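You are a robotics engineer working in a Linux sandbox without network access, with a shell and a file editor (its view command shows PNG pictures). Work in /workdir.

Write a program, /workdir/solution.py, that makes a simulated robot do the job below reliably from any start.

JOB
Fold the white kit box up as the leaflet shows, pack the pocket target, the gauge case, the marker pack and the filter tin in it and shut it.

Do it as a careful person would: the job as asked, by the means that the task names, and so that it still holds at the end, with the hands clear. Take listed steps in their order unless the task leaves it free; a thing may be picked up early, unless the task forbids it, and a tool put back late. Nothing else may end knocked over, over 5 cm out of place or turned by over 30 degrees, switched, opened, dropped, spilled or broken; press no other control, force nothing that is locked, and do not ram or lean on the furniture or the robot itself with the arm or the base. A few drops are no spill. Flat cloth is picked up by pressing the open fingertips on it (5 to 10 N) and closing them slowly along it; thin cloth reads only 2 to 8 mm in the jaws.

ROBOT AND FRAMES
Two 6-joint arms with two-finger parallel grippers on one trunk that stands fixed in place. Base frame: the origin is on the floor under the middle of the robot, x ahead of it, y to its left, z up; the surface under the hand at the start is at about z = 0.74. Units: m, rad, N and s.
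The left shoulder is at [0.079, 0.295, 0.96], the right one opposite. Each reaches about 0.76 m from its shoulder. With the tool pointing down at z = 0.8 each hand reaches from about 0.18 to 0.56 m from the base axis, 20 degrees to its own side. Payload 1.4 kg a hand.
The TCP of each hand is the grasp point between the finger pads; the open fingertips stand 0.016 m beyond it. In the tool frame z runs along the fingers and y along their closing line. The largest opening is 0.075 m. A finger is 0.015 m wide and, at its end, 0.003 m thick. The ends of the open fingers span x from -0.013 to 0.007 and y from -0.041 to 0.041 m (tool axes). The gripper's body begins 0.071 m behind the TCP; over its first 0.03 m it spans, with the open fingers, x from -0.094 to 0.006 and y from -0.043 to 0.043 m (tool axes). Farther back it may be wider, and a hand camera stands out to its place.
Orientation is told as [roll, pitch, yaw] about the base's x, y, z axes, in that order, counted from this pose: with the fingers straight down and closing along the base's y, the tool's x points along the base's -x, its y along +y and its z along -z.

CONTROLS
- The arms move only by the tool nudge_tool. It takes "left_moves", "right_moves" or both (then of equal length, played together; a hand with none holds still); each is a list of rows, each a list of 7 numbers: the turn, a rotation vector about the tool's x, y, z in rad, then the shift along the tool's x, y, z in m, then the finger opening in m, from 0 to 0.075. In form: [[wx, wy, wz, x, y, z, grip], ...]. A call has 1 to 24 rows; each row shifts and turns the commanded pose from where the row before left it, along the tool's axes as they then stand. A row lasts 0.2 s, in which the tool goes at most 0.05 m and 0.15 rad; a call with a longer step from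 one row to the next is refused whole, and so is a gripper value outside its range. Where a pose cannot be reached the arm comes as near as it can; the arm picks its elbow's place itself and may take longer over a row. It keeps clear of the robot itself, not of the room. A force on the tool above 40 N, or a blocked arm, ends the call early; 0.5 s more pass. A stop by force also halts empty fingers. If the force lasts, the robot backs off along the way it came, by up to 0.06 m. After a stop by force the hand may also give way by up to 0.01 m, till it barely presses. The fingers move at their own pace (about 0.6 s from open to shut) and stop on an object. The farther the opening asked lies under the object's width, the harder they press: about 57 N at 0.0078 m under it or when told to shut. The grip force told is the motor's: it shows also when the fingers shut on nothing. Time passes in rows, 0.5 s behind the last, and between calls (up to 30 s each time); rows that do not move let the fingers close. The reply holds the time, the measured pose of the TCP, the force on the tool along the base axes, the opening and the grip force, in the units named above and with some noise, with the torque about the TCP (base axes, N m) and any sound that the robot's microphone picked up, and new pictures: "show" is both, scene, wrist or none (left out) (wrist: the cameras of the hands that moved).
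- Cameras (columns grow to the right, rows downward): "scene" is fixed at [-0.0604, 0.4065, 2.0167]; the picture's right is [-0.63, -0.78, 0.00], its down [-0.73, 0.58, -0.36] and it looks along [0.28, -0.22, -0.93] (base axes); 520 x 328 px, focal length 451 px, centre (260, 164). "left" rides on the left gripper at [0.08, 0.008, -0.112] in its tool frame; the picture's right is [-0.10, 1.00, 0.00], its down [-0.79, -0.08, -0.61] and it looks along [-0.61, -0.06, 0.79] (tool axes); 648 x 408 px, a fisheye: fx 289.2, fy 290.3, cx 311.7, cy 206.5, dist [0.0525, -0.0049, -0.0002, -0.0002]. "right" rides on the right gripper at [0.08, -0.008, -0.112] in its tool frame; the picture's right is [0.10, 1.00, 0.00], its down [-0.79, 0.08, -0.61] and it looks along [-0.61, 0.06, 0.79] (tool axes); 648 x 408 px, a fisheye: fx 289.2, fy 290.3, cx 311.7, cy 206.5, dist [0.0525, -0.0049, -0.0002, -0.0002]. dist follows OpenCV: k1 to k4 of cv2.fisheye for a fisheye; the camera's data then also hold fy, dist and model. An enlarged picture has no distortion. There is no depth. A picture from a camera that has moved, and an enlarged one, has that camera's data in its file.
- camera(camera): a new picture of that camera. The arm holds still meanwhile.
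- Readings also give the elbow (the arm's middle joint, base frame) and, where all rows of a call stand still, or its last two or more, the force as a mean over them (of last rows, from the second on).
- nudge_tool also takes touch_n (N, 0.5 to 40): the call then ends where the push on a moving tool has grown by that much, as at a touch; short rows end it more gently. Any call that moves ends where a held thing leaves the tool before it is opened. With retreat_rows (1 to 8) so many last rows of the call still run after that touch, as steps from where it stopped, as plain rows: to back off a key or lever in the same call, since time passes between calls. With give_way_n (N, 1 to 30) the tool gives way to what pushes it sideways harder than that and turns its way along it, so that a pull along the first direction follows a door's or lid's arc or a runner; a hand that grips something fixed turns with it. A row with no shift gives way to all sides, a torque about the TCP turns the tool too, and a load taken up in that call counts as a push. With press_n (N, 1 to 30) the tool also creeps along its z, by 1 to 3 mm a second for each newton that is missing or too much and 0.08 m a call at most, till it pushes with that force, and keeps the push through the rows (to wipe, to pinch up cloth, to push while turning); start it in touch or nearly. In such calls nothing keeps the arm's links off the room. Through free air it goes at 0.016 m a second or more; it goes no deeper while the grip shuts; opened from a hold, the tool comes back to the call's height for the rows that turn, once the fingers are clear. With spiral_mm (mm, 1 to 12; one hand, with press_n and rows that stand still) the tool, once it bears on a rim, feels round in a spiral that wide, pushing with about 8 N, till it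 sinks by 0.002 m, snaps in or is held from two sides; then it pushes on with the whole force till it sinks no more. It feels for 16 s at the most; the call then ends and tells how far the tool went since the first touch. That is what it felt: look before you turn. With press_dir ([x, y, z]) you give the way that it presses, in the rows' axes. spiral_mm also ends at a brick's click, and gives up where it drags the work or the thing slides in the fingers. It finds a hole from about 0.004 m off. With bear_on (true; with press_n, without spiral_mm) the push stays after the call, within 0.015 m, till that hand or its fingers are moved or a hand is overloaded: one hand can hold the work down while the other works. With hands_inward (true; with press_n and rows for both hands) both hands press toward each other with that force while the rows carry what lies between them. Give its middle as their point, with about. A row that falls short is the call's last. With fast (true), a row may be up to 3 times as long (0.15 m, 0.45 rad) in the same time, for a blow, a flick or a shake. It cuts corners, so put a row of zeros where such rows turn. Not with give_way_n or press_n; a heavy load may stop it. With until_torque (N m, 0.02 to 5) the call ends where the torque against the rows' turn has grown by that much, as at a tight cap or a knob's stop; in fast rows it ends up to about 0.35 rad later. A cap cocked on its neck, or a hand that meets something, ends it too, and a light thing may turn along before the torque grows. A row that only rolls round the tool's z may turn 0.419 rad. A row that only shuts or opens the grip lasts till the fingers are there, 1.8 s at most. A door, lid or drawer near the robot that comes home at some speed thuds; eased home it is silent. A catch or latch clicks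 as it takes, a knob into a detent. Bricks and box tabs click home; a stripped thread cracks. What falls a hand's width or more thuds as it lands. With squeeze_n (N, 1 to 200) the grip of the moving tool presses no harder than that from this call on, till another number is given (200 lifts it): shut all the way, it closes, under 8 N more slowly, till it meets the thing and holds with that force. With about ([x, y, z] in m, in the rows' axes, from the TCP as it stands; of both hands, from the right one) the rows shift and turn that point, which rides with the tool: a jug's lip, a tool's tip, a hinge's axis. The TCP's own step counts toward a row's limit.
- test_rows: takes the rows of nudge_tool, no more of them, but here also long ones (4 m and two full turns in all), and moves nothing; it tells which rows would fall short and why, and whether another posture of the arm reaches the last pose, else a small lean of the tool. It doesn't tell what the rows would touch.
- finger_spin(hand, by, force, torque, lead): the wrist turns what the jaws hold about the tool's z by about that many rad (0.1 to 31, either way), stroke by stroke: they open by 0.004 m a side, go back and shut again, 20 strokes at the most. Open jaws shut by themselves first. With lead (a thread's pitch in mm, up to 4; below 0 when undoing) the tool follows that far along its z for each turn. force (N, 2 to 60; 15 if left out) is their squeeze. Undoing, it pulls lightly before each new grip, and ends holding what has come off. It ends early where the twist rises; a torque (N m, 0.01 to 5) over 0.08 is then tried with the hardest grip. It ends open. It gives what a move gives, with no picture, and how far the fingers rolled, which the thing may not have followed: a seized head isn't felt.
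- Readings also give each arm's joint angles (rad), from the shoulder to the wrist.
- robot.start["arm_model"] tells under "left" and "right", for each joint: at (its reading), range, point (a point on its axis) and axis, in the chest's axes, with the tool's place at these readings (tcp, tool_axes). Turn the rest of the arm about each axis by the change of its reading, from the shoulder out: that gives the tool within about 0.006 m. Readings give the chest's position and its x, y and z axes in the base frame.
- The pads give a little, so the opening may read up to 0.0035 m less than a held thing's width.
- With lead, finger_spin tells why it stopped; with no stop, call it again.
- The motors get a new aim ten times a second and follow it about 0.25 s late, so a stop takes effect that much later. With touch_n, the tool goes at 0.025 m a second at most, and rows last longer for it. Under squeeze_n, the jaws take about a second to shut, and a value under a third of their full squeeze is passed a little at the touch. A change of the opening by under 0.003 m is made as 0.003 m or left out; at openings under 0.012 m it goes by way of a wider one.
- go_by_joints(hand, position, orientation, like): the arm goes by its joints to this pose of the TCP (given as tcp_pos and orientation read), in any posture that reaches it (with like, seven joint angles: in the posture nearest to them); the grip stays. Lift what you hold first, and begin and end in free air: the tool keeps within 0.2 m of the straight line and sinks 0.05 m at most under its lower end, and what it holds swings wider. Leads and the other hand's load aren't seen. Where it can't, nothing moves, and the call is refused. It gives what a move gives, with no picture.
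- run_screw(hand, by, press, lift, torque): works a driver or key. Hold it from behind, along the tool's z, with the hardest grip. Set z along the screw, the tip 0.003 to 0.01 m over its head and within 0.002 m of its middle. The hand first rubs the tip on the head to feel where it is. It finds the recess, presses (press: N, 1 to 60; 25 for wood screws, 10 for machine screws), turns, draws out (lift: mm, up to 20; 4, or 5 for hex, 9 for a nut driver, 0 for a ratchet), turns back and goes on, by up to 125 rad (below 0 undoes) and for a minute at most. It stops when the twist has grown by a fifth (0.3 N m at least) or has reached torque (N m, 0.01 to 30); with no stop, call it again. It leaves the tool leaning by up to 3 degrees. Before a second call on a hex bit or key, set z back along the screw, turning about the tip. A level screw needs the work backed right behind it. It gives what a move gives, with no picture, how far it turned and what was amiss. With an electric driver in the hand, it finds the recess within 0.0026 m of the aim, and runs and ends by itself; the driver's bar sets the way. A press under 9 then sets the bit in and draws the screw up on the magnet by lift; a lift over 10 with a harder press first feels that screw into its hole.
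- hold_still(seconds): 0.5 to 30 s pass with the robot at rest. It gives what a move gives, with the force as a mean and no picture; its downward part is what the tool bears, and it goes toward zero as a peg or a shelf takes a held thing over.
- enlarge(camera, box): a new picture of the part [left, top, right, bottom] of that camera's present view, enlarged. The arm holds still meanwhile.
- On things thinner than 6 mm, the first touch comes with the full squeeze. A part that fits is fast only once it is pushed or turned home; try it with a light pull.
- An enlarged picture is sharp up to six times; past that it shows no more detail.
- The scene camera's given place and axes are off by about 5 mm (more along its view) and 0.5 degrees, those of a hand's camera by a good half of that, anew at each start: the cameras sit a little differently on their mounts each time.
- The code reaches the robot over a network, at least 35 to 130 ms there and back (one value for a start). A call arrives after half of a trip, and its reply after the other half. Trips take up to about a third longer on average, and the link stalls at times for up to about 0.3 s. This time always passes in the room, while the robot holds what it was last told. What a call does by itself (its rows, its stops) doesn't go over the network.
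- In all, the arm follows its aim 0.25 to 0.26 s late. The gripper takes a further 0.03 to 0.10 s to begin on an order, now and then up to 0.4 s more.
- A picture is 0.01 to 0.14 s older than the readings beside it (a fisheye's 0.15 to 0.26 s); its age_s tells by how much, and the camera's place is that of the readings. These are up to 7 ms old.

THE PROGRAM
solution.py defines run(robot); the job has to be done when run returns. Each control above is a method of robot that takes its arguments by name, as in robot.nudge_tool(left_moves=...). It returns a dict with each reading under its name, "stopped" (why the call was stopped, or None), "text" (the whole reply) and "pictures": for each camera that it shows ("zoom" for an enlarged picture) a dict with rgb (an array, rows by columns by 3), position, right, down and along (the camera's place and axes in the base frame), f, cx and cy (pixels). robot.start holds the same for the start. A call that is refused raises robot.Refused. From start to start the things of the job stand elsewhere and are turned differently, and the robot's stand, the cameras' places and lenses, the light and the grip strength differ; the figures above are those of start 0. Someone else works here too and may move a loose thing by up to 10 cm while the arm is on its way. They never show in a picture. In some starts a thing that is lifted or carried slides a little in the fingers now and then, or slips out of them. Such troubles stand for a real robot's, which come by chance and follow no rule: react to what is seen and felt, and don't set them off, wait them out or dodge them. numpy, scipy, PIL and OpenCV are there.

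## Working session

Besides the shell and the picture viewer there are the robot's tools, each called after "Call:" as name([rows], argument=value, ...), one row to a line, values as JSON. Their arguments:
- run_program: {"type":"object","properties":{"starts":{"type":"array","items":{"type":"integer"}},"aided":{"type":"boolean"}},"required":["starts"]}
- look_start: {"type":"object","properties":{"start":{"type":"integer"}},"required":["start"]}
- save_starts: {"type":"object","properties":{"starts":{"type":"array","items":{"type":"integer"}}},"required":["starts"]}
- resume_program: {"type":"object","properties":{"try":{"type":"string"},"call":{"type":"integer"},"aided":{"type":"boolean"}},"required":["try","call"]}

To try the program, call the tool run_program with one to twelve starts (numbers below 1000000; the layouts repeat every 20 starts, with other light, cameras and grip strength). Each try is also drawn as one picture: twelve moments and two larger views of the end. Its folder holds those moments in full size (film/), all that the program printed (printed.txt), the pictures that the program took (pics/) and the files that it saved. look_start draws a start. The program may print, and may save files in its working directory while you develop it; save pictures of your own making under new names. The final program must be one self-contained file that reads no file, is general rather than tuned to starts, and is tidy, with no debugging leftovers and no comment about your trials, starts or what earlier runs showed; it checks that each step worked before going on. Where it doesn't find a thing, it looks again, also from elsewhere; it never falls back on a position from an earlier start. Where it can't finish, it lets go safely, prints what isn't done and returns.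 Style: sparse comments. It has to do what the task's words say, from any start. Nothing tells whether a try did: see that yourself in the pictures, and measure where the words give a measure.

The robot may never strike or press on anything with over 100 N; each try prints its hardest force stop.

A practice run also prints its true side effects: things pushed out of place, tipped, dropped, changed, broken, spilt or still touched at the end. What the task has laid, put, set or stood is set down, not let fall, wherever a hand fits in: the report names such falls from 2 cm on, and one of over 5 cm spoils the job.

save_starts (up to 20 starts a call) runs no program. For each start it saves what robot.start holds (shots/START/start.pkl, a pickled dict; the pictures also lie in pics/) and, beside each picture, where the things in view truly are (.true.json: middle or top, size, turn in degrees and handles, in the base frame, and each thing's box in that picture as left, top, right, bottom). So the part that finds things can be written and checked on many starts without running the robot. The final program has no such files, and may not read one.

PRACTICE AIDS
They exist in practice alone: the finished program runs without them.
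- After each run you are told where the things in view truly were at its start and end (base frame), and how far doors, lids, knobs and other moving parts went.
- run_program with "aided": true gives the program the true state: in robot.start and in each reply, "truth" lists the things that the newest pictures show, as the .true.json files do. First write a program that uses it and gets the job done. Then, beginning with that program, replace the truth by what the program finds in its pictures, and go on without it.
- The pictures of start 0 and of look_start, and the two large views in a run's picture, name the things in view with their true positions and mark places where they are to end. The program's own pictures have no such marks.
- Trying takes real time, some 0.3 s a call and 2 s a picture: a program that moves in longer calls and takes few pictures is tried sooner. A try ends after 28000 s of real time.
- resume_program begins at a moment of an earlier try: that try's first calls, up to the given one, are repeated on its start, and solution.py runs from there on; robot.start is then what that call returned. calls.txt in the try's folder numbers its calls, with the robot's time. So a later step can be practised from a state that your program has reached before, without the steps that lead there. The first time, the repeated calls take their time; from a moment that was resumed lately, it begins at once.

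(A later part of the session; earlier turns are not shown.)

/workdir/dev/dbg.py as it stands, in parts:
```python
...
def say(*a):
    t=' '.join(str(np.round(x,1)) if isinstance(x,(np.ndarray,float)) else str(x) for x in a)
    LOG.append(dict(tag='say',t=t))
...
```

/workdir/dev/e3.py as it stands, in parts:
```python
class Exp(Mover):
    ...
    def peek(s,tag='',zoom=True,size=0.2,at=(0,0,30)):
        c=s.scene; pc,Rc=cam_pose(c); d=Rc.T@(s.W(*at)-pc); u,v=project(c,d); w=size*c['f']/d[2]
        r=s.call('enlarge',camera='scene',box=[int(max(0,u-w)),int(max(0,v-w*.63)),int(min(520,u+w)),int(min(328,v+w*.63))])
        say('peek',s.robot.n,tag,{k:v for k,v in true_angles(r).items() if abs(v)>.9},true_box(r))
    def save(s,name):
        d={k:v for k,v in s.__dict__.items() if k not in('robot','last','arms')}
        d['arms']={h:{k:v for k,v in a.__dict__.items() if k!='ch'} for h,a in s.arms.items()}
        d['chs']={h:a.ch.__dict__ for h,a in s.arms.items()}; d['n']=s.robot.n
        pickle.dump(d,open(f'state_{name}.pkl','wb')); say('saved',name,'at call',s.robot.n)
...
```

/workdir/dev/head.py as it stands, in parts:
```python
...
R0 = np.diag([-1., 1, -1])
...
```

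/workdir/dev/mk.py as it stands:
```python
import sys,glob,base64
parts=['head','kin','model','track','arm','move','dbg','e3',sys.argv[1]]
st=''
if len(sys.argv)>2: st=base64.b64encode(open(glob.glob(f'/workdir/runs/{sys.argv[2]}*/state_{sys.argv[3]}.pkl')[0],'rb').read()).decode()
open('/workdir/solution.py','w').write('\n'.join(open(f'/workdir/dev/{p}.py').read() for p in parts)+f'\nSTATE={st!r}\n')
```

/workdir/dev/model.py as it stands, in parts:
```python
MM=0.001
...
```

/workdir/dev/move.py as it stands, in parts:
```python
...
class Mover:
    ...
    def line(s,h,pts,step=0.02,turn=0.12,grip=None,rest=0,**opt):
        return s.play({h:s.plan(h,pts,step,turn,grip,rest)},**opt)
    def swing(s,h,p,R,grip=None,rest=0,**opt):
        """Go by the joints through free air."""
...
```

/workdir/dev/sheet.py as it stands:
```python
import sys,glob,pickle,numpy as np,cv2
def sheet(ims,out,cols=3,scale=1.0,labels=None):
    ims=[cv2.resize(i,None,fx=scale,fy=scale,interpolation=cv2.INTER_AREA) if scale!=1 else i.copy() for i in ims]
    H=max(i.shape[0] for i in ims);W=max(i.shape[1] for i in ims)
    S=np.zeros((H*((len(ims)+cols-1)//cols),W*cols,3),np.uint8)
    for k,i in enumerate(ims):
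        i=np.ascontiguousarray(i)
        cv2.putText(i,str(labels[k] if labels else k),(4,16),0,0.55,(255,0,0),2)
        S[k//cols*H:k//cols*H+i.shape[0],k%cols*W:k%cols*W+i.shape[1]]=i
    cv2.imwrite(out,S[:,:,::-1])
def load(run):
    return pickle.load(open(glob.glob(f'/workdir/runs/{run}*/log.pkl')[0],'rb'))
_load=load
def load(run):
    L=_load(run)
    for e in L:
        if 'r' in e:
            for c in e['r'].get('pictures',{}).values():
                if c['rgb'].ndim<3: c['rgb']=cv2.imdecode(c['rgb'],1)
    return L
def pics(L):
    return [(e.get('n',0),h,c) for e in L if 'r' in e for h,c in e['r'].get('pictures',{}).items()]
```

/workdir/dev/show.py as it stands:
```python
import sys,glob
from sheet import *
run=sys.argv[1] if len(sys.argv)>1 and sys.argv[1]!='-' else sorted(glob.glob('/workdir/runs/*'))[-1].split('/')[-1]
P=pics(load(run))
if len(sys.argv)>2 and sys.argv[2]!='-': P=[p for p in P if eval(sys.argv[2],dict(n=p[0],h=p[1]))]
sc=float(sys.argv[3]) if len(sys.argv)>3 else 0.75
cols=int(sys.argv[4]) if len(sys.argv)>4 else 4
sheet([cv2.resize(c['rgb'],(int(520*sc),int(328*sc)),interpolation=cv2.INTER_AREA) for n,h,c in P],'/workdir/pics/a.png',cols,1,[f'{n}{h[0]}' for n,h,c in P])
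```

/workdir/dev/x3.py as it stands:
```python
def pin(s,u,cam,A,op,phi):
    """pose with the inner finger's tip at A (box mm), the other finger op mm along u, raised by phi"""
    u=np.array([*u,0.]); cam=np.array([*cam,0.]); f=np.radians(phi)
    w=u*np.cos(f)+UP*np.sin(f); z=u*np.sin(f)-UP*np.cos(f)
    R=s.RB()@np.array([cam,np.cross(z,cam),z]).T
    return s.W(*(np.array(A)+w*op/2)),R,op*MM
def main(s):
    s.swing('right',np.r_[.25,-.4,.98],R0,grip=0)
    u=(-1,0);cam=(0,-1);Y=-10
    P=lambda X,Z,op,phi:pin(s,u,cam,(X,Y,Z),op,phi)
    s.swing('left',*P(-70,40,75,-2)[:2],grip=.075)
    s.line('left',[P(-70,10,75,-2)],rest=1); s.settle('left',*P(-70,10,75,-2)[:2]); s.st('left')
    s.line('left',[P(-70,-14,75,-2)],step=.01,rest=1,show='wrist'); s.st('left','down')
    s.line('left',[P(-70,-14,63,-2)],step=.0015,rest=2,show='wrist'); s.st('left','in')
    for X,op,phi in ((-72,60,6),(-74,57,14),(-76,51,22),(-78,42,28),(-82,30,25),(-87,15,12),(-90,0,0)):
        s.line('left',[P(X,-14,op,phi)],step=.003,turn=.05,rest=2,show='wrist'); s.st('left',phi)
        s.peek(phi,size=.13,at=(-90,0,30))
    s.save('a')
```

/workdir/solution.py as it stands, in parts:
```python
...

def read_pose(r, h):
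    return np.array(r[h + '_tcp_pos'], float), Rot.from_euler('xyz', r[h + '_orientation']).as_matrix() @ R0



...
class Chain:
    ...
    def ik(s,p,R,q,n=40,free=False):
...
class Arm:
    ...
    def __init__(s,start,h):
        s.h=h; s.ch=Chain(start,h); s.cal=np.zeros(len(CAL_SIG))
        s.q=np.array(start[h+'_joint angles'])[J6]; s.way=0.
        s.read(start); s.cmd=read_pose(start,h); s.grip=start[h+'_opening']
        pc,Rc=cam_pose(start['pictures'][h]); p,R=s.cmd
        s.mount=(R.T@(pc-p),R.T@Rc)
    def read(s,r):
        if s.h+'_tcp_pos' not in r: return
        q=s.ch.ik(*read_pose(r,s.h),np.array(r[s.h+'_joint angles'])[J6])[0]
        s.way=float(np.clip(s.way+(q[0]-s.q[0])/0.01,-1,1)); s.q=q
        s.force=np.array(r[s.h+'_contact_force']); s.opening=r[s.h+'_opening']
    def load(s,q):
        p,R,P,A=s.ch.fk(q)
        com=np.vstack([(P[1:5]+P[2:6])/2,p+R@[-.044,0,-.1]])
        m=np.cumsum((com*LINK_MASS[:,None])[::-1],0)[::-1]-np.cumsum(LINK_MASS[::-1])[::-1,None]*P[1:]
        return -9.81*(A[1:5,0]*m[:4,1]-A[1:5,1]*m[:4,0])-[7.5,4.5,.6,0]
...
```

```bash
cd /workdir; cat $(ls -d runs/* | tail -1)/say.txt; cd dev; python3 show.py - "n>0"
```

```text
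 left tip [-107.6   -9.4    7.5] aim [-104.1   -6.1    2.3] F [0.2 0.3 0.8] rot [-0.5  0.7  0.5] open 75.0 
down left tip [-108.9  -10.5    1.1] aim [-107.5  -10.   -15.3] F [ 3.3 -1.1  6.2] rot [-0.2  0.3 -0. ] open 75.0 
in left tip [-107.6   -9.6    1.5] aim [-101.5  -10.   -15.1] F [-1.2  0.7  8. ] rot [-0.   0.6 -0. ] open 63.4 
6 left tip [-107.7  -10.1    5.8] aim [-101.8  -10.   -10.9] F [-0.5  1.4  8.9] rot [ 0.1  0.5 -0. ] open 60.4 
peek 27 6 {'sideL': 1.1} ([0.349, 0.171, 0.741], 173.0, 0)
14 left tip [-105.5  -10.7    9.3] aim [-101.7  -10.    -7.1] F [ 1.6  0.3 10.8] rot [-0.4  0.3  0.1] open 57.4 
peek 29 14 {'sideL': 1.1} ([0.349, 0.171, 0.741], 173.0, 0)
22 left tip [-102.2  -11.    12. ] aim [-99.6 -10.   -4.4] F [ 2.6  1.3 13.4] rot [-1.   0.1  0.1] open 51.4 
peek 31 22 {'sideL': 1.1} ([0.349, 0.171, 0.741], 173.0, 0)
28 left tip [-98.3 -11.1  12.2] aim [-96.5 -10.   -4.1] F [ 4.2  1.8 13.4] rot [-1.2  0.3  0.1] open 42.1 
peek 33 28 {'sideL': 1.1} ([0.35, 0.171, 0.741], 173.0, 0)
25 left tip [-97.5 -10.8   8.9] aim [-95.6 -10.   -7.7] F [ 7.4  0.2 10.5] rot [-1.4  1.7 -0.2] open 30.3 
peek 35 25 {'sideL': 1.1} ([0.35, 0.171, 0.741], 173.0, 0)
12 left tip [-95.   -9.2   4. ] aim [-94.3 -10.  -12.4] F [ 4.6 -1.   8.1] rot [-1.6  1.3 -0.1] open 15.6 
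peek 37 12 {'sideL': 1.1} ([0.35, 0.171, 0.741], 173.0, 0)
0 left tip [-89.7  -9.3   1.9] aim [-90. -10. -14.] F [2.9 0.1 6.3] rot [-1.   0.9  0.2] open 0.0 
peek 39 0 {'sideL': 1.1} ([0.351, 0.171, 0.741], 173.0, 0)
saved a at call 39
```

View /workdir/pics/a.png

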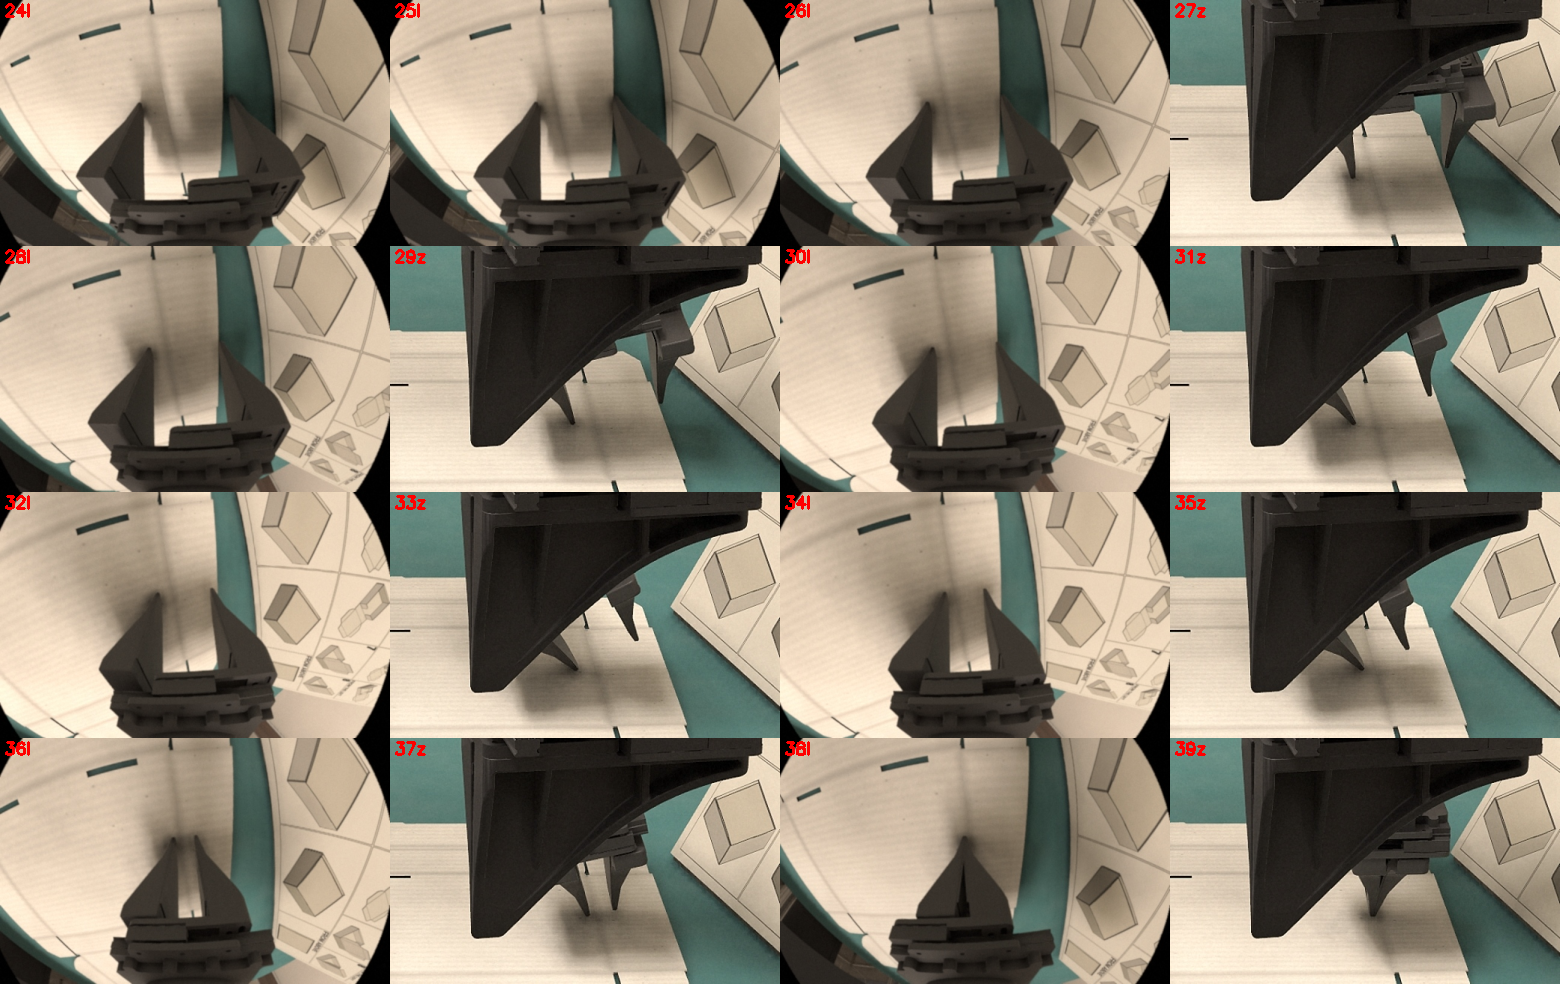

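```bash
cd /workdir/dev && sed -n 1,6p x3.py > pin.py && cat pin.py > x4.py && cat >> x4.py <<'E'
def main(s):
    s.swing('right',np.r_[.2,-.5,1.05],R0,grip=0)
    u=(-1,0);cam=(0,-1);Y=-10
    P=lambda X,Z,op,phi,g=None:pin(s,u,cam,(X,Y,Z),op,phi)[:2]+(op*MM if g is None else g*MM,)
    for sq,dz in ((4,-22),(8,-26)):
        s.swing('left',*P(-80,40,64,-2)[:2],grip=.064)
        s.line('left',[P(-80,12,64,-3)],rest=1,squeeze_n=200)
        s.line('left',[P(-80,dz,64,-3)],step=.01,rest=1,show='wrist'); s.st('left','down')
        s.line('left',[P(-80,dz,59,-3,0)],step=.01,rest=8,squeeze_n=sq,grip=0); s.st('left','in'); say(s.last['left_grasp_force'])
        for op,phi in ((59,0),(59,3),(58,6),(57,10),(55,15),(50,22)):
            s.line('left',[P(-80,dz,op,phi,0)],step=.003,turn=.03,rest=2); s.st('left',phi); say(s.last['left_grasp_force'])
            s.peek(phi,size=.08,at=(-110,Y,20))
        s.line('left',[P(-80,dz,50,22,64)]); s.line('left',[P(-80,50,64,0)])
        s.peek('off',size=.08,at=(-110,Y,20))
    s.save('a')
E
python3 mk.py x4 007 cal
```

```text
(no output)
```

Call:
resume_program(try="007_start12", call=17, aided=true)

```text
start 12: the program ran to its end; ended at 53 s after 0 calls; force stops 0; side effects: none; picture: runs/010_start12/film.png
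truly, at the start (base frame, m): white kit box middle [0.35, 0.171, 0.741], turned 173.0 degrees; pocket target middle [0.293, -0.234, 0.752], turned -90.0 degrees; white kit box inside top [0.35, 0.169, 0.743], turned 173.0 degrees; gauge case middle [0.293, -0.31, 0.754], turned -90.0 degrees; marker pack middle [0.397, -0.234, 0.753], turned -90.0 degrees; filter tin middle [0.397, -0.31, 0.753], turned -90.0 degrees; white kit box right back ear middle [0.222, 0.075, 0.741], turned to 0.0 degrees (shut 90.0, open 0.0); white kit box back wall middle [0.337, 0.061, 0.741], turned to -0.0 degrees (shut 90.0, open 0.0); white kit box right lid wing middle [0.219, -0.035, 0.741], turned to 0.0 degrees (shut 90.0, open 0.0); white kit box lid middle [0.325, -0.044, 0.741], turned to 0.0 degrees (shut 90.0, open 0.0); kit goods tray middle [0.345, -0.272, 0.746], turned -90.0 degrees; white kit box lid flap middle [0.313, -0.144, 0.741], turned to 0.0 degrees (shut 90.0, open 0.0); white kit box right side middle [0.235, 0.184, 0.741], turned to 0.0 degrees (shut 90.0, open 0.0); white kit box left back ear middle [0.452, 0.048, 0.741], turned to 0.0 degrees (shut 90.0, open 0.0); white kit box left lid wing middle [0.429, -0.06, 0.741], turned to 0.0 degrees (shut 90.0, open 0.0); white kit box left side middle [0.465, 0.157, 0.741], turned to 0.0 degrees (shut 90.0, open 0.0)
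truly, at the end (base frame, m): white kit box middle [0.35, 0.171, 0.741], turned 173.0 degrees; pocket target middle [0.293, -0.234, 0.752], turned -90.0 degrees; white kit box inside top [0.35, 0.169, 0.743], turned 173.0 degrees; gauge case middle [0.293, -0.31, 0.754], turned -90.0 degrees; marker pack middle [0.397, -0.234, 0.753], turned -90.0 degrees; filter tin middle [0.397, -0.31, 0.753], turned -90.0 degrees; white kit box lid middle [0.325, -0.044, 0.741], turned to 0.0 degrees (shut 90.0, open 0.0); white kit box lid flap middle [0.313, -0.144, 0.741], turned to 0.0 degrees (shut 90.0, open 0.0); white kit box right lid wing middle [0.219, -0.035, 0.741], turned to 0.0 degrees (shut 90.0, open 0.0); white kit box left lid wing middle [0.429, -0.06, 0.741], turned to 0.0 degrees (shut 90.0, open 0.0); white kit box back wall middle [0.337, 0.061, 0.741], turned to -0.0 degrees (shut 90.0, open 0.0); white kit box right back ear middle [0.222, 0.075, 0.741], turned to 0.0 degrees (shut 90.0, open 0.0); white kit box left back ear middle [0.452, 0.048, 0.741], turned to 0.0 degrees (shut 90.0, open 0.0); white kit box inner wall middle [0.369, 0.335, 0.741], turned to 0.0 degrees (shut 90.0, open 0.0); white kit box wall top middle [0.366, 0.308, 0.741], turned to -0.0 degrees (shut 90.0, open 0.0); white kit box right front ear middle [0.248, 0.296, 0.741], turned to -0.0 degrees (shut 90.0, open 0.0)
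truly, parts that move: white kit box right back ear turns from 90 (shut) to 0 (open) degrees: 0 at the start, 0 to 0 on the way, 0 at the end; white kit box back wall turns from 90 (shut) to 0 (open) degrees: -0 at the start, -0 to -0 on the way, -0 at the end; white kit box right lid wing turns from 90 (shut) to 0 (open) degrees: 0 at the start, 0 to 0 on the way, 0 at the end; white kit box lid turns from 90 (shut) to 0 (open) degrees: 0 at the start, 0 to 0 on the way, 0 at the end; white kit box lid flap turns from 90 (shut) to 0 (open) degrees: 0 at the start, 0 to 0 on the way, 0 at the end; white kit box right side turns from 90 (shut) to 0 (open) degrees: 0 at the start, 0 to 0 on the way, 0 at the end; white kit box left back ear turns from 90 (shut) to 0 (open) degrees: 0 at the start, 0 to 0 on the way, 0 at the end; white kit box left lid wing turns from 90 (shut) to 0 (open) degrees: 0 at the start, 0 to 0 on the way, 0 at the end
```

```bash
cd /workdir; cat $(ls -d runs/* | tail -1)/say.txt; cd dev; python3 show.py - "n>0"
```

```text
Traceback (most recent call last):
  File "solution.py", line 427, in run
    main(s)
    ~~~~^^^
  File "solution.py", line 438, in main
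    s.swing('right',np.r_[.2,-.5,1.05],R0,grip=0)
    ~~~~~~~^^^^^^^^^^^^^^^^^^^^^^^^^^^^^^^^^^^^^^
  File "solution.py", line 331, in swing
    if e>0.002: raise Fault(f'the {h} hand cannot reach {np.round(p,3)} ({e:.3f})')
                ^^^^^^^^^^^^^^^^^^^^^^^^^^^^^^^^^^^^^^^^^^^^^^^^^^^^^^^^^^^^^^^^^^^
<run_path>.Fault: the right hand cannot reach [ 0.2  -0.5   1.05] (0.026)
Traceback (most recent call last):
  File "/workdir/dev/show.py", line 8, in <module>
    sheet([cv2.resize(c['rgb'],(int(520*sc),int(328*sc)),interpolation=cv2.INTER_AREA) for n,h,c in P],'/workdir/pics/a.png',cols,1,[f'{n}{h[0]}' for n,h,c in P])
    ~~~~~^^^^^^^^^^^^^^^^^^^^^^^^^^^^^^^^^^^^^^^^^^^^^^^^^^^^^^^^^^^^^^^^^^^^^^^^^^^^^^^^^^^^^^^^^^^^^^^^^^^^^^^^^^^^^^^^^^^^^^^^^^^^^^^^^^^^^^^^^^^^^^^^^^^^^^^^^
  File "/workdir/dev/sheet.py", line 4, in sheet
    H=max(i.shape[0] for i in ims);W=max(i.shape[1] for i in ims)
ValueError: max() iterable argument is empty
```

View /workdir/pics/a.png

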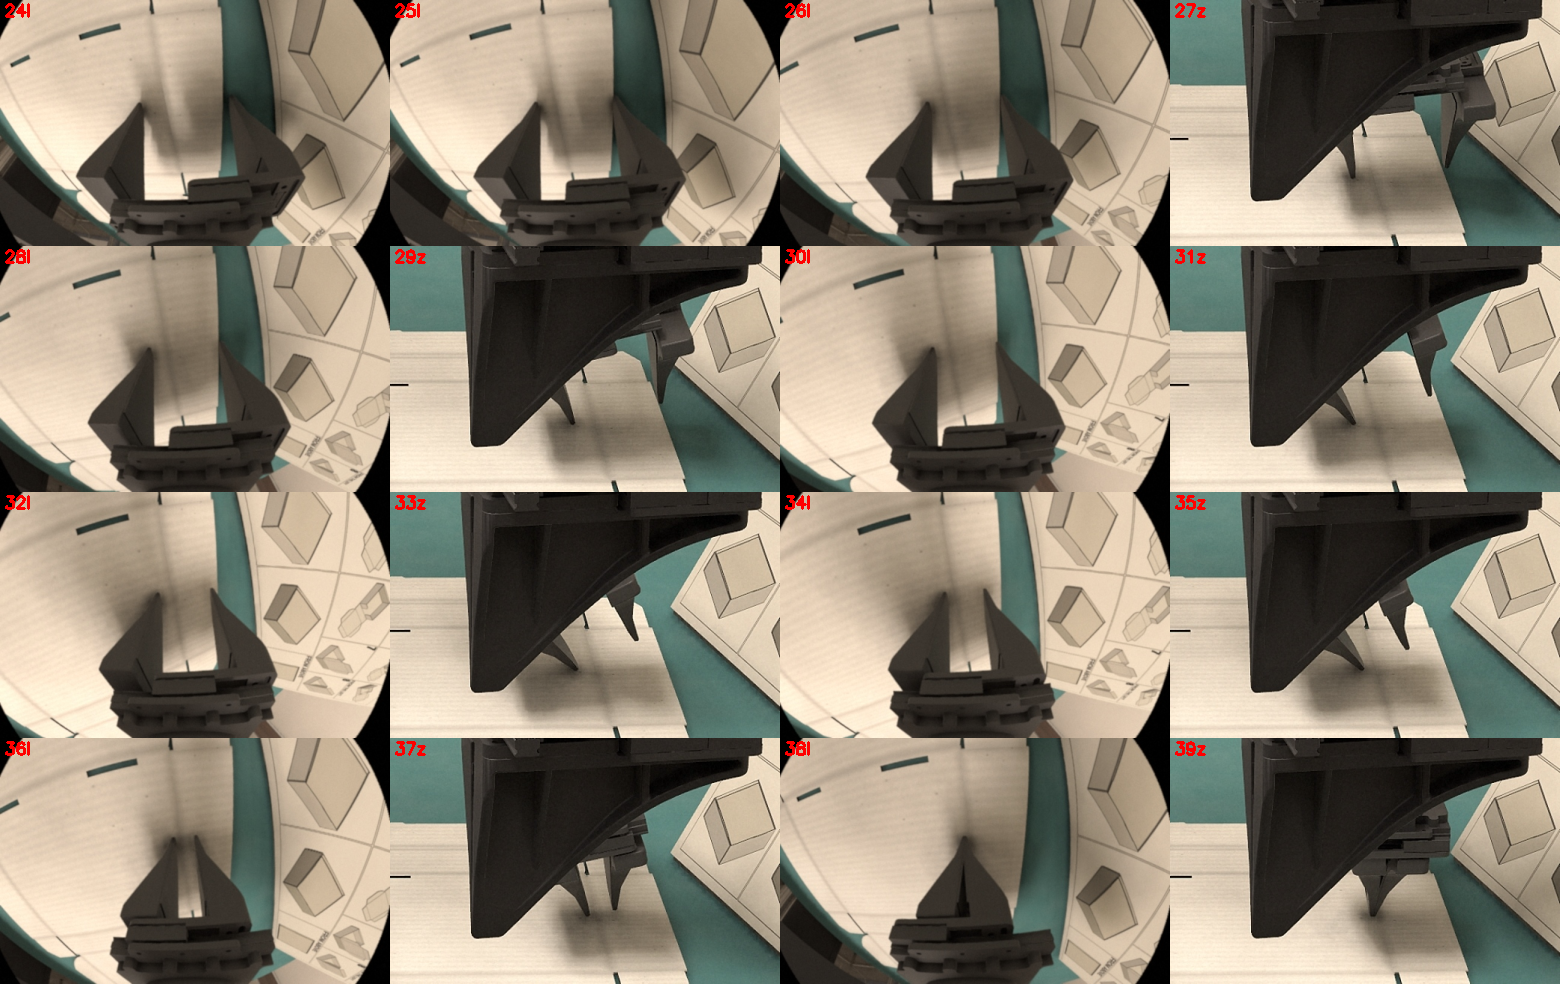

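```bash
cd /workdir/dev && cat > dry.py <<'E'
import sys,os,pickle,numpy as np,runpy
os.chdir('/tmp')
G=runpy.run_path('/workdir/solution.py')
Chain,rv,vr,Rot,R0,J6=[G[k] for k in('Chain','rv','vr','Rot','R0','J6')]
class Mock:
    class Refused(Exception):pass
    def __init__(s,start):
        s.start=start;s.r={k:v for k,v in start.items()};s.ch={h:Chain(start,h) for h in('left','right')}
        s.cmd={h:G['read_pose'](start,h) for h in s.ch};s.q={h:np.array(start[h+'_joint angles'])[J6] for h in s.ch};s.t=0
        if G.get('STATE'):
            import base64;d=pickle.loads(base64.b64decode(G['STATE']))
            for h in s.ch:s.cmd[h]=d['arms'][h]['cmd'];s.q[h]=d['arms'][h]['q']
    def nudge_tool(s,**k):
        for h in s.ch:
            for row in k.get(h+'_moves',[]):
                p,R=s.cmd[h];w=np.array(row[:3]);d=np.array(row[3:6])
                assert np.linalg.norm(w)<=.1501 and np.linalg.norm(d)<=.0501 and 0<=row[6]<=.075,row
                s.cmd[h]=(p+R@d,R@rv(w));s.q[h],e=s.ch[h].ik(*s.cmd[h],s.q[h]);assert e<1e-3,(h,s.q[h]);s.r[h+'_opening']=row[6]
            p,R=s.cmd[h];s.r[h+'_tcp_pos']=list(p);s.r[h+'_orientation']=list(Rot.from_matrix(R@R0).as_euler('xyz'));s.r[h+'_joint angles']=list(np.insert(s.q[h],2,0))
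        return dict(s.r)
    def __getattr__(s,n): return lambda **k:dict(s.r)
G['run'](Mock(pickle.load(open(f'/workdir/shots/{int(sys.argv[1])%20}/start.pkl','rb'))))
t=open('/tmp/say.txt').read()
print(t[t.index('Traceback'):][-600:] if 'Traceback' in t else 'dry ok')
E
sed -i 's/np.r_\[.2,-.5,1.05\]/np.r_[.15,-.58,.98]/' x4.py; python3 mk.py x4 007 cal; python3 dry.py 12
cat > last.sh <<'E'
#!/bin/bash
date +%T; d=$(ls -d /workdir/runs/* | tail -1); cat $d/say.txt; cd /workdir/dev; python3 show.py - "${1:-n>0}" ${2:-0.6} ${3:-5} 2>&1 | tail -1
E
chmod +x last.sh
```

```text
dry ok
```

Call:
resume_program(try="007_start12", call=17, aided=true)

```text
start 12: the program ran to its end; ended at 100 s after 39 calls; force stops 0; side effects: none; picture: runs/011_start12/film.png
truly, at the start (base frame, m): white kit box middle [0.35, 0.171, 0.741], turned 173.0 degrees; pocket target middle [0.293, -0.234, 0.752], turned -90.0 degrees; white kit box inside top [0.35, 0.169, 0.743], turned 173.0 degrees; gauge case middle [0.293, -0.31, 0.754], turned -90.0 degrees; marker pack middle [0.397, -0.234, 0.753], turned -90.0 degrees; filter tin middle [0.397, -0.31, 0.753], turned -90.0 degrees; white kit box right back ear middle [0.222, 0.075, 0.741], turned to 0.0 degrees (shut 90.0, open 0.0); white kit box back wall middle [0.337, 0.061, 0.741], turned to -0.0 degrees (shut 90.0, open 0.0); white kit box right lid wing middle [0.219, -0.035, 0.741], turned to 0.0 degrees (shut 90.0, open 0.0); white kit box lid middle [0.325, -0.044, 0.741], turned to 0.0 degrees (shut 90.0, open 0.0); kit goods tray middle [0.345, -0.272, 0.746], turned -90.0 degrees; white kit box lid flap middle [0.313, -0.144, 0.741], turned to 0.0 degrees (shut 90.0, open 0.0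); white kit box right side middle [0.235, 0.184, 0.741], turned to 0.0 degrees (shut 90.0, open 0.0); white kit box left back ear middle [0.452, 0.048, 0.741], turned to 0.0 degrees (shut 90.0, open 0.0); white kit box left lid wing middle [0.429, -0.06, 0.741], turned to 0.0 degrees (shut 90.0, open 0.0); white kit box left side middle [0.465, 0.157, 0.741], turned to 0.0 degrees (shut 90.0, open 0.0)
truly, at the end (base frame, m): white kit box middle [0.358, 0.171, 0.741], turned 173.0 degrees; pocket target middle [0.293, -0.234, 0.752], turned -90.0 degrees; white kit box inside top [0.358, 0.169, 0.743], turned 173.0 degrees; gauge case middle [0.293, -0.31, 0.754], turned -90.0 degrees; marker pack middle [0.397, -0.234, 0.753], turned -90.0 degrees; filter tin middle [0.397, -0.31, 0.753], turned -90.0 degrees; white kit box left side middle [0.473, 0.157, 0.742], turned to 0.2 degrees (shut 90.0, open 0.0); white kit box left front ear middle [0.487, 0.268, 0.742], turned to 0.1 degrees (shut 90.0, open 0.0); white kit box left back ear middle [0.46, 0.047, 0.742], turned to 0.1 degrees (shut 90.0, open 0.0); white kit box front wall middle [0.372, 0.281, 0.742], turned to 0.1 degrees (shut 90.0, open 0.0); white kit box back wall middle [0.345, 0.061, 0.742], turned to 0.0 degrees (shut 90.0, open 0.0); white kit box wall top middle [0.375, 0.308, 0.742], turned to -0.0 degrees (shut 90.0, open 0.0); white kit box inner wall middle [0.379, 0.335, 0.742], turned to -0.0 degrees (shut 90.0, open 0.0); kit box leaflet middle [0.643, 0.075, 0.873], turned -82.0 degrees; white kit box right side middle [0.244, 0.185, 0.741], turned to -0.0 degrees (shut 90.0, open 0.0); white kit box left lid wing middle [0.437, -0.06, 0.742], turned to 0.2 degrees (shut 90.0,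 open 0.0)
truly, parts that move: white kit box right back ear turns from 90 (shut) to 0 (open) degrees: 0 at the start, 0 to 0 on the way, 0 at the end; white kit box back wall turns from 90 (shut) to 0 (open) degrees: -0 at the start, -0 to 0.1 on the way, 0 at the end; white kit box right lid wing turns from 90 (shut) to 0 (open) degrees: 0 at the start, 0 to 0 on the way, 0 at the end; white kit box lid turns from 90 (shut) to 0 (open) degrees: 0 at the start, 0 to 0 on the way, 0 at the end; white kit box lid flap turns from 90 (shut) to 0 (open) degrees: 0 at the start, 0 to 0 on the way, 0 at the end; white kit box right side turns from 90 (shut) to 0 (open) degrees: 0 at the start, 0 to 0 on the way, -0 at the end; white kit box left back ear turns from 90 (shut) to 0 (open) degrees: 0 at the start, 0 to 0.1 on the way, 0.1 at the end; white kit box left lid wing turns from 90 (shut) to 0 (open) degrees: 0 at the start, 0 to 0.2 on the way, 0.2 at the end
```

```bash
/workdir/dev/last.sh
```

```text
00:26:02
down left tip [-114.9  -12.4    0.3] aim [-112.   -10.   -23.7] F [ 3.1 -1.3  8.8] rot [-0.2  0.6  0.5] open 64.0 
in left tip [-112.1  -12.3    0.3] aim [-109.5  -10.   -23.5] F [-1.2  0.8 10.2] rot [-0.5  0.2  0.5] open 56.9 
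7.2
0 left tip [-111.9  -12.4    1.7] aim [-109.5  -10.   -22. ] F [-2.1  0.6 11.6] rot [-0.4 -0.3  0.4] open 56.9 
6.7
peek 24 0 {'sideL': 3.1} ([0.35, 0.171, 0.741], 173.0, 0)
3 left tip [-111.7  -12.3    3.3] aim [-109.5  -10.   -20.5] F [-0.4  0.5 11.9] rot [-0.5 -0.2  0.5] open 56.5 
5.7
peek 26 3 {'sideL': 6.8} ([0.35, 0.171, 0.741], 173.0, 0)
6 left tip [-111.5  -12.4    4.7] aim [-108.8  -10.   -19. ] F [-0.2  1.6 13.2] rot [-0.8 -0.2  0.5] open 56.5 
5.4
peek 28 6 {'sideL': 10.3} ([0.35, 0.171, 0.741], 173.0, 0)
10 left tip [-102.5  -13.8    4.3] aim [-108.1  -10.   -17.1] F [ 3.1  0.4 12.4] rot [-1.2 -1.5  0.5] open 32.7 
1.1
peek 30 10 {} ([0.352, 0.171, 0.741], 173.0, 0)
15 left tip [-91.2 -14.6   2.4] aim [-106.6  -10.   -14.9] F [ 4.  -1.1  8.9] rot [-2.  -3.3  0.4] open 0.0 
1.4
peek 32 15 {} ([0.354, 0.171, 0.741], 173.0, 0)
22 left tip [-91.3 -14.3   1.8] aim [-103.2  -10.   -12.6] F [ 7.8  1.7 17.3] rot [-2.4 -2.9  0.5] open 0.0 
0.8
peek 34 22 {} ([0.354, 0.171, 0.741], 173.0, 0)
peek 37 off {} ([0.355, 0.171, 0.741], 173.0, 0)
down left tip [-114.4   -8.     0.2] aim [-111.9  -10.   -27.7] F [ 2.5 -0.1 10. ] rot [-0.4  0.6 -0.1] open 64.3 
in left tip [-114.2   -7.8    0.4] aim [-109.4  -10.   -27.5] F [-1.9  1.5 11.4] rot [-0.4  0.6 -0.1] open 60.3 
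5.6
0 left tip [-114.1   -8.1    1.9] aim [-109.5  -10.   -26. ] F [-1.3  1.2 12.2] rot [-0.1  0.3  0. ] open 60.1 
5.1
peek 43 0 {'sideL': 3.7} ([0.354, 0.171, 0.741], 173.0, 0)
3 left tip [-114.5   -9.2    3.5] aim [-109.5  -10.   -24.5] F [-0.   1.1 14.2] rot [-0.2  0.6  0.1] open 57.4 
7.2
peek 45 3 {'sideL': 7.2} ([0.354, 0.171, 0.741], 173.0, 0)
6 left tip [-114.6  -10.5    4.9] aim [-108.8  -10.   -23. ] F [-0.3  2.1 14.6] rot [-0.6  0.3  0.3] open 57.4 
5.9
peek 47 6 {'sideL': 10.3} ([0.354, 0.171, 0.741], 173.0, 0)
10 left tip [-109.3  -10.3    6. ] aim [-108.1  -10.   -21.1] F [ 1.9  0.8 15.4] rot [-0.9 -0.3  0.4] open 45.1 
0.7
peek 49 10 {} ([0.355, 0.171, 0.741], 173.0, 0)
15 left tip [-100.3  -11.     4.2] aim [-106.6  -10.   -18.9] F [ 6.4  1.4 16.8] rot [-1.5 -1.6  0.4] open 20.1 
1.4
peek 51 15 {} ([0.357, 0.171, 0.741], 173.0, 0)
22 left tip [-93.1 -11.6   1.6] aim [-103.2  -10.   -16.6] F [ 9.3  2.6 19.2] rot [-1.7 -2.4  0.3] open 0.0 
38.9
peek 53 22 {} ([0.359, 0.171, 0.741], 173.0, 0)
peek 56 off {} ([0.358, 0.171, 0.741], 173.0, 0)
saved a at call 56
```

```bash
cd /workdir/dev && cat pin.py > x4.py && cat >> x4.py <<'E'
def main(s):
    s.swing('right',np.r_[.15,-.58,.98],R0,grip=0)
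    u=(-1,0);cam=(0,-1);Y=-10
    P=lambda X,Z,op,phi,g=None:pin(s,u,cam,(X,Y,Z),op,phi)[:2]+(op*MM if g is None else g*MM,)
    for sq,dz in ((14,-48),):
        s.swing('left',*P(-70,40,74,-2)[:2],grip=.075)
        s.line('left',[P(-70,12,74,-3)],rest=1,squeeze_n=200)
        s.line('left',[P(-70,dz,74,-3)],step=.01,rest=1,show='wrist'); s.st('left','down')
        s.line('left',[P(-70,dz,69,-3,0)],step=.01,rest=4,squeeze_n=sq,grip=0); s.st('left','in'); say(s.last['left_grasp_force'])
        for op,phi in ((69,2),(68,6),(67,10),(65,14),(63,18),(59,22),(53,26),(45,28)):
            s.line('left',[P(-70,dz,op,phi,0)],step=.003,turn=.03,rest=1); s.st('left',phi); say(s.last['left_grasp_force'])
            s.peek(phi,size=.08,at=(-110,Y,20))
        s.line('left',[P(-70,dz,45,28,74)]); s.line('left',[P(-70,70,74,0)])
        s.peek('off',size=.08,at=(-110,Y,20))
    s.save('a')
E
python3 mk.py x4 007 cal; python3 dry.py 12
```

```text
dry ok
```

Call:
resume_program(try="007_start12", call=17, aided=true)

```text
start 12: the program ran to its end; ended at 89 s after 24 calls; force stops 4, the hardest at 45 N; side effects: none; picture: runs/012_start12/film.png
truly, at the start (base frame, m): white kit box middle [0.35, 0.171, 0.741], turned 173.0 degrees; pocket target middle [0.293, -0.234, 0.752], turned -90.0 degrees; white kit box inside top [0.35, 0.169, 0.743], turned 173.0 degrees; gauge case middle [0.293, -0.31, 0.754], turned -90.0 degrees; marker pack middle [0.397, -0.234, 0.753], turned -90.0 degrees; filter tin middle [0.397, -0.31, 0.753], turned -90.0 degrees; white kit box right back ear middle [0.222, 0.075, 0.741], turned to 0.0 degrees (shut 90.0, open 0.0); white kit box back wall middle [0.337, 0.061, 0.741], turned to -0.0 degrees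 (shut 90.0, open 0.0); white kit box right lid wing middle [0.219, -0.035, 0.741], turned to 0.0 degrees (shut 90.0, open 0.0); white kit box lid middle [0.325, -0.044, 0.741], turned to 0.0 degrees (shut 90.0, open 0.0); kit goods tray middle [0.345, -0.272, 0.746], turned -90.0 degrees; white kit box lid flap middle [0.313, -0.144, 0.741], turned to 0.0 degrees (shut 90.0, open 0.0); white kit box right side middle [0.235, 0.184, 0.741], turned to 0.0 degrees (shut 90.0, open 0.0); white kit box left back ear middle [0.452, 0.048, 0.741], turned to 0.0 degrees (shut 90.0, open 0.0); white kit box left lid wing middle [0.429, -0.06, 0.741], turned to 0.0 degrees (shut 90.0, open 0.0); white kit box left side middle [0.465, 0.157, 0.741], turned to 0.0 degrees (shut 90.0, open 0.0)
truly, at the end (base frame, m): white kit box middle [0.353, 0.171, 0.741], turned 173.0 degrees; pocket target middle [0.293, -0.234, 0.752], turned -90.0 degrees; white kit box inside top [0.353, 0.169, 0.743], turned 173.0 degrees; gauge case middle [0.293, -0.31, 0.754], turned -90.0 degrees; marker pack middle [0.397, -0.234, 0.753], turned -90.0 degrees; filter tin middle [0.397, -0.31, 0.753], turned -90.0 degrees; white kit box left side middle [0.468, 0.157, 0.742], turned to 0.1 degrees (shut 90.0, open 0.0); white kit box left front ear middle [0.481, 0.269, 0.742], turned to 0.1 degrees (shut 90.0, open 0.0); white kit box left back ear middle [0.455, 0.048, 0.742], turned to 0.3 degrees (shut 90.0, open 0.0); white kit box front wall middle [0.367, 0.281, 0.742], turned to 0.2 degrees (shut 90.0, open 0.0); white kit box back wall middle [0.34, 0.061, 0.742], turned to 0.1 degrees (shut 90.0, open 0.0); white kit box wall top middle [0.37, 0.308, 0.742], turned to -0.0 degrees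 (shut 90.0, open 0.0); kit box leaflet middle [0.643, 0.075, 0.873], turned -82.0 degrees; white kit box inner wall middle [0.373, 0.335, 0.742], turned to -0.0 degrees (shut 90.0, open 0.0); white kit box right side middle [0.239, 0.185, 0.742], turned to 0.0 degrees (shut 90.0, open 0.0); white kit box left lid wing middle [0.432, -0.06, 0.742], turned to 0.0 degrees (shut 90.0, open 0.0)
truly, parts that move: white kit box right back ear turns from 90 (shut) to 0 (open) degrees: 0 at the start, 0 to 0.2 on the way, 0.2 at the end; white kit box back wall turns from 90 (shut) to 0 (open) degrees: -0 at the start, -0 to 0.1 on the way, 0.1 at the end; white kit box right lid wing turns from 90 (shut) to 0 (open) degrees: 0 at the start, 0 to 0 on the way, 0 at the end; white kit box lid turns from 90 (shut) to 0 (open) degrees: 0 at the start, 0 to 0 on the way, 0 at the end; white kit box lid flap turns from 90 (shut) to 0 (open) degrees: 0 at the start, 0 to 0 on the way, 0 at the end; white kit box right side turns from 90 (shut) to 0 (open) degrees: 0 at the start, 0 to 0 on the way, 0 at the end; white kit box left back ear turns from 90 (shut) to 0 (open) degrees: 0 at the start, 0 to 0.3 on the way, 0.3 at the end; white kit box left lid wing turns from 90 (shut) to 0 (open) degrees: 0 at the start, 0 to 0 on the way, 0 at the end
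```

```bash
/workdir/dev/last.sh
```

```text
00:27:50
down left tip [-110.2  -13.2   -1. ] aim [-106.9  -10.   -49.9] F [ 7.4 -0.4 19.9] rot [-1.3  0.6  0.8] open 74.7 
in left tip [-109.4  -13.2   -1. ] aim [-104.5  -10.   -49.8] F [ 4.9  0.3 20. ] rot [-1.4  0.4  0.8] open 65.3 
11.4
2 left tip [-109.2  -13.4    1.7] aim [-104.5  -10.   -46.8] F [-0.   0.9 23.2] rot [-1.3 -0.2  0.9] open 65.0 
10.2
peek 24 2 {'sideL': 6.2} ([0.352, 0.171, 0.741], 173.0, 0)
6 left tip [-108.9  -13.5    4. ] aim [-103.8  -10.   -44.4] F [ 2.7  0.3 25.8] rot [-1.7 -0.2  0.9] open 64.5 
14.0
peek 26 6 {'sideL': 11.4} ([0.352, 0.171, 0.741], 173.0, 0)
10 left tip [-88.6 -13.7   1.9] aim [-103.   -10.   -42.2] F [ 7.7  3.2 27. ] rot [-2.9 -3.4  0.4] open 22.3 
2.7
peek 28 10 {} ([0.352, 0.171, 0.741], 173.0, 0)
14 left tip [-78.2 -14.    0.5] aim [-101.5  -10.   -40.1] F [11.2  2.6 29.9] rot [-3.4 -5.1  0.7] open 0.0 
11.7
peek 30 14 {} ([0.352, 0.171, 0.741], 173.0, 0)
18 left tip [-78.2 -13.7   0.6] aim [-99.9 -10.  -38.3] F [14.4  2.8 33.6] rot [-4.  -4.5  0.6] open 0.0 
11.7
peek 32 18 {} ([0.353, 0.171, 0.741], 173.0, 0)
22 left tip [-74.6 -16.4   5.2] aim [-74.4 -15.3   5.2] F [-0.6  1.3  0.9] rot [0.  0.  0.2] open 0.0 stopped in row 4 (left hand): the force on the tool passed its limit at 43 N (the readings are from after the stop); the commanded pose is now the measured one
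0.1
peek 34 22 {} ([0.353, 0.171, 0.741], 173.0, 0)
26 left tip [-77.5 -16.1   4.1] aim [-77.2 -15.1   4. ] F [ 0.1 -0.4  0.5] rot [0.  0.  0.2] open 0.0 stopped in row 15 (left hand): the force on the tool passed its limit at 44 N (the readings are from after the stop); the commanded pose is now the measured one
0.0
peek 36 26 {} ([0.353, 0.171, 0.741], 173.0, 0)
28 left tip [-84.3 -13.9   3.9] aim [-84.1 -12.9   3.9] F [0.4 0.7 1.8] rot [0.  0.  0.2] open 0.0 stopped in row 14 (left hand): the force on the tool passed its limit at 45 N (the readings are from after the stop); the commanded pose is now the measured one
0.0
peek 38 28 {} ([0.353, 0.171, 0.741], 173.0, 0)
peek 41 off {} ([0.353, 0.171, 0.741], 173.0, 0)
saved a at call 41
```

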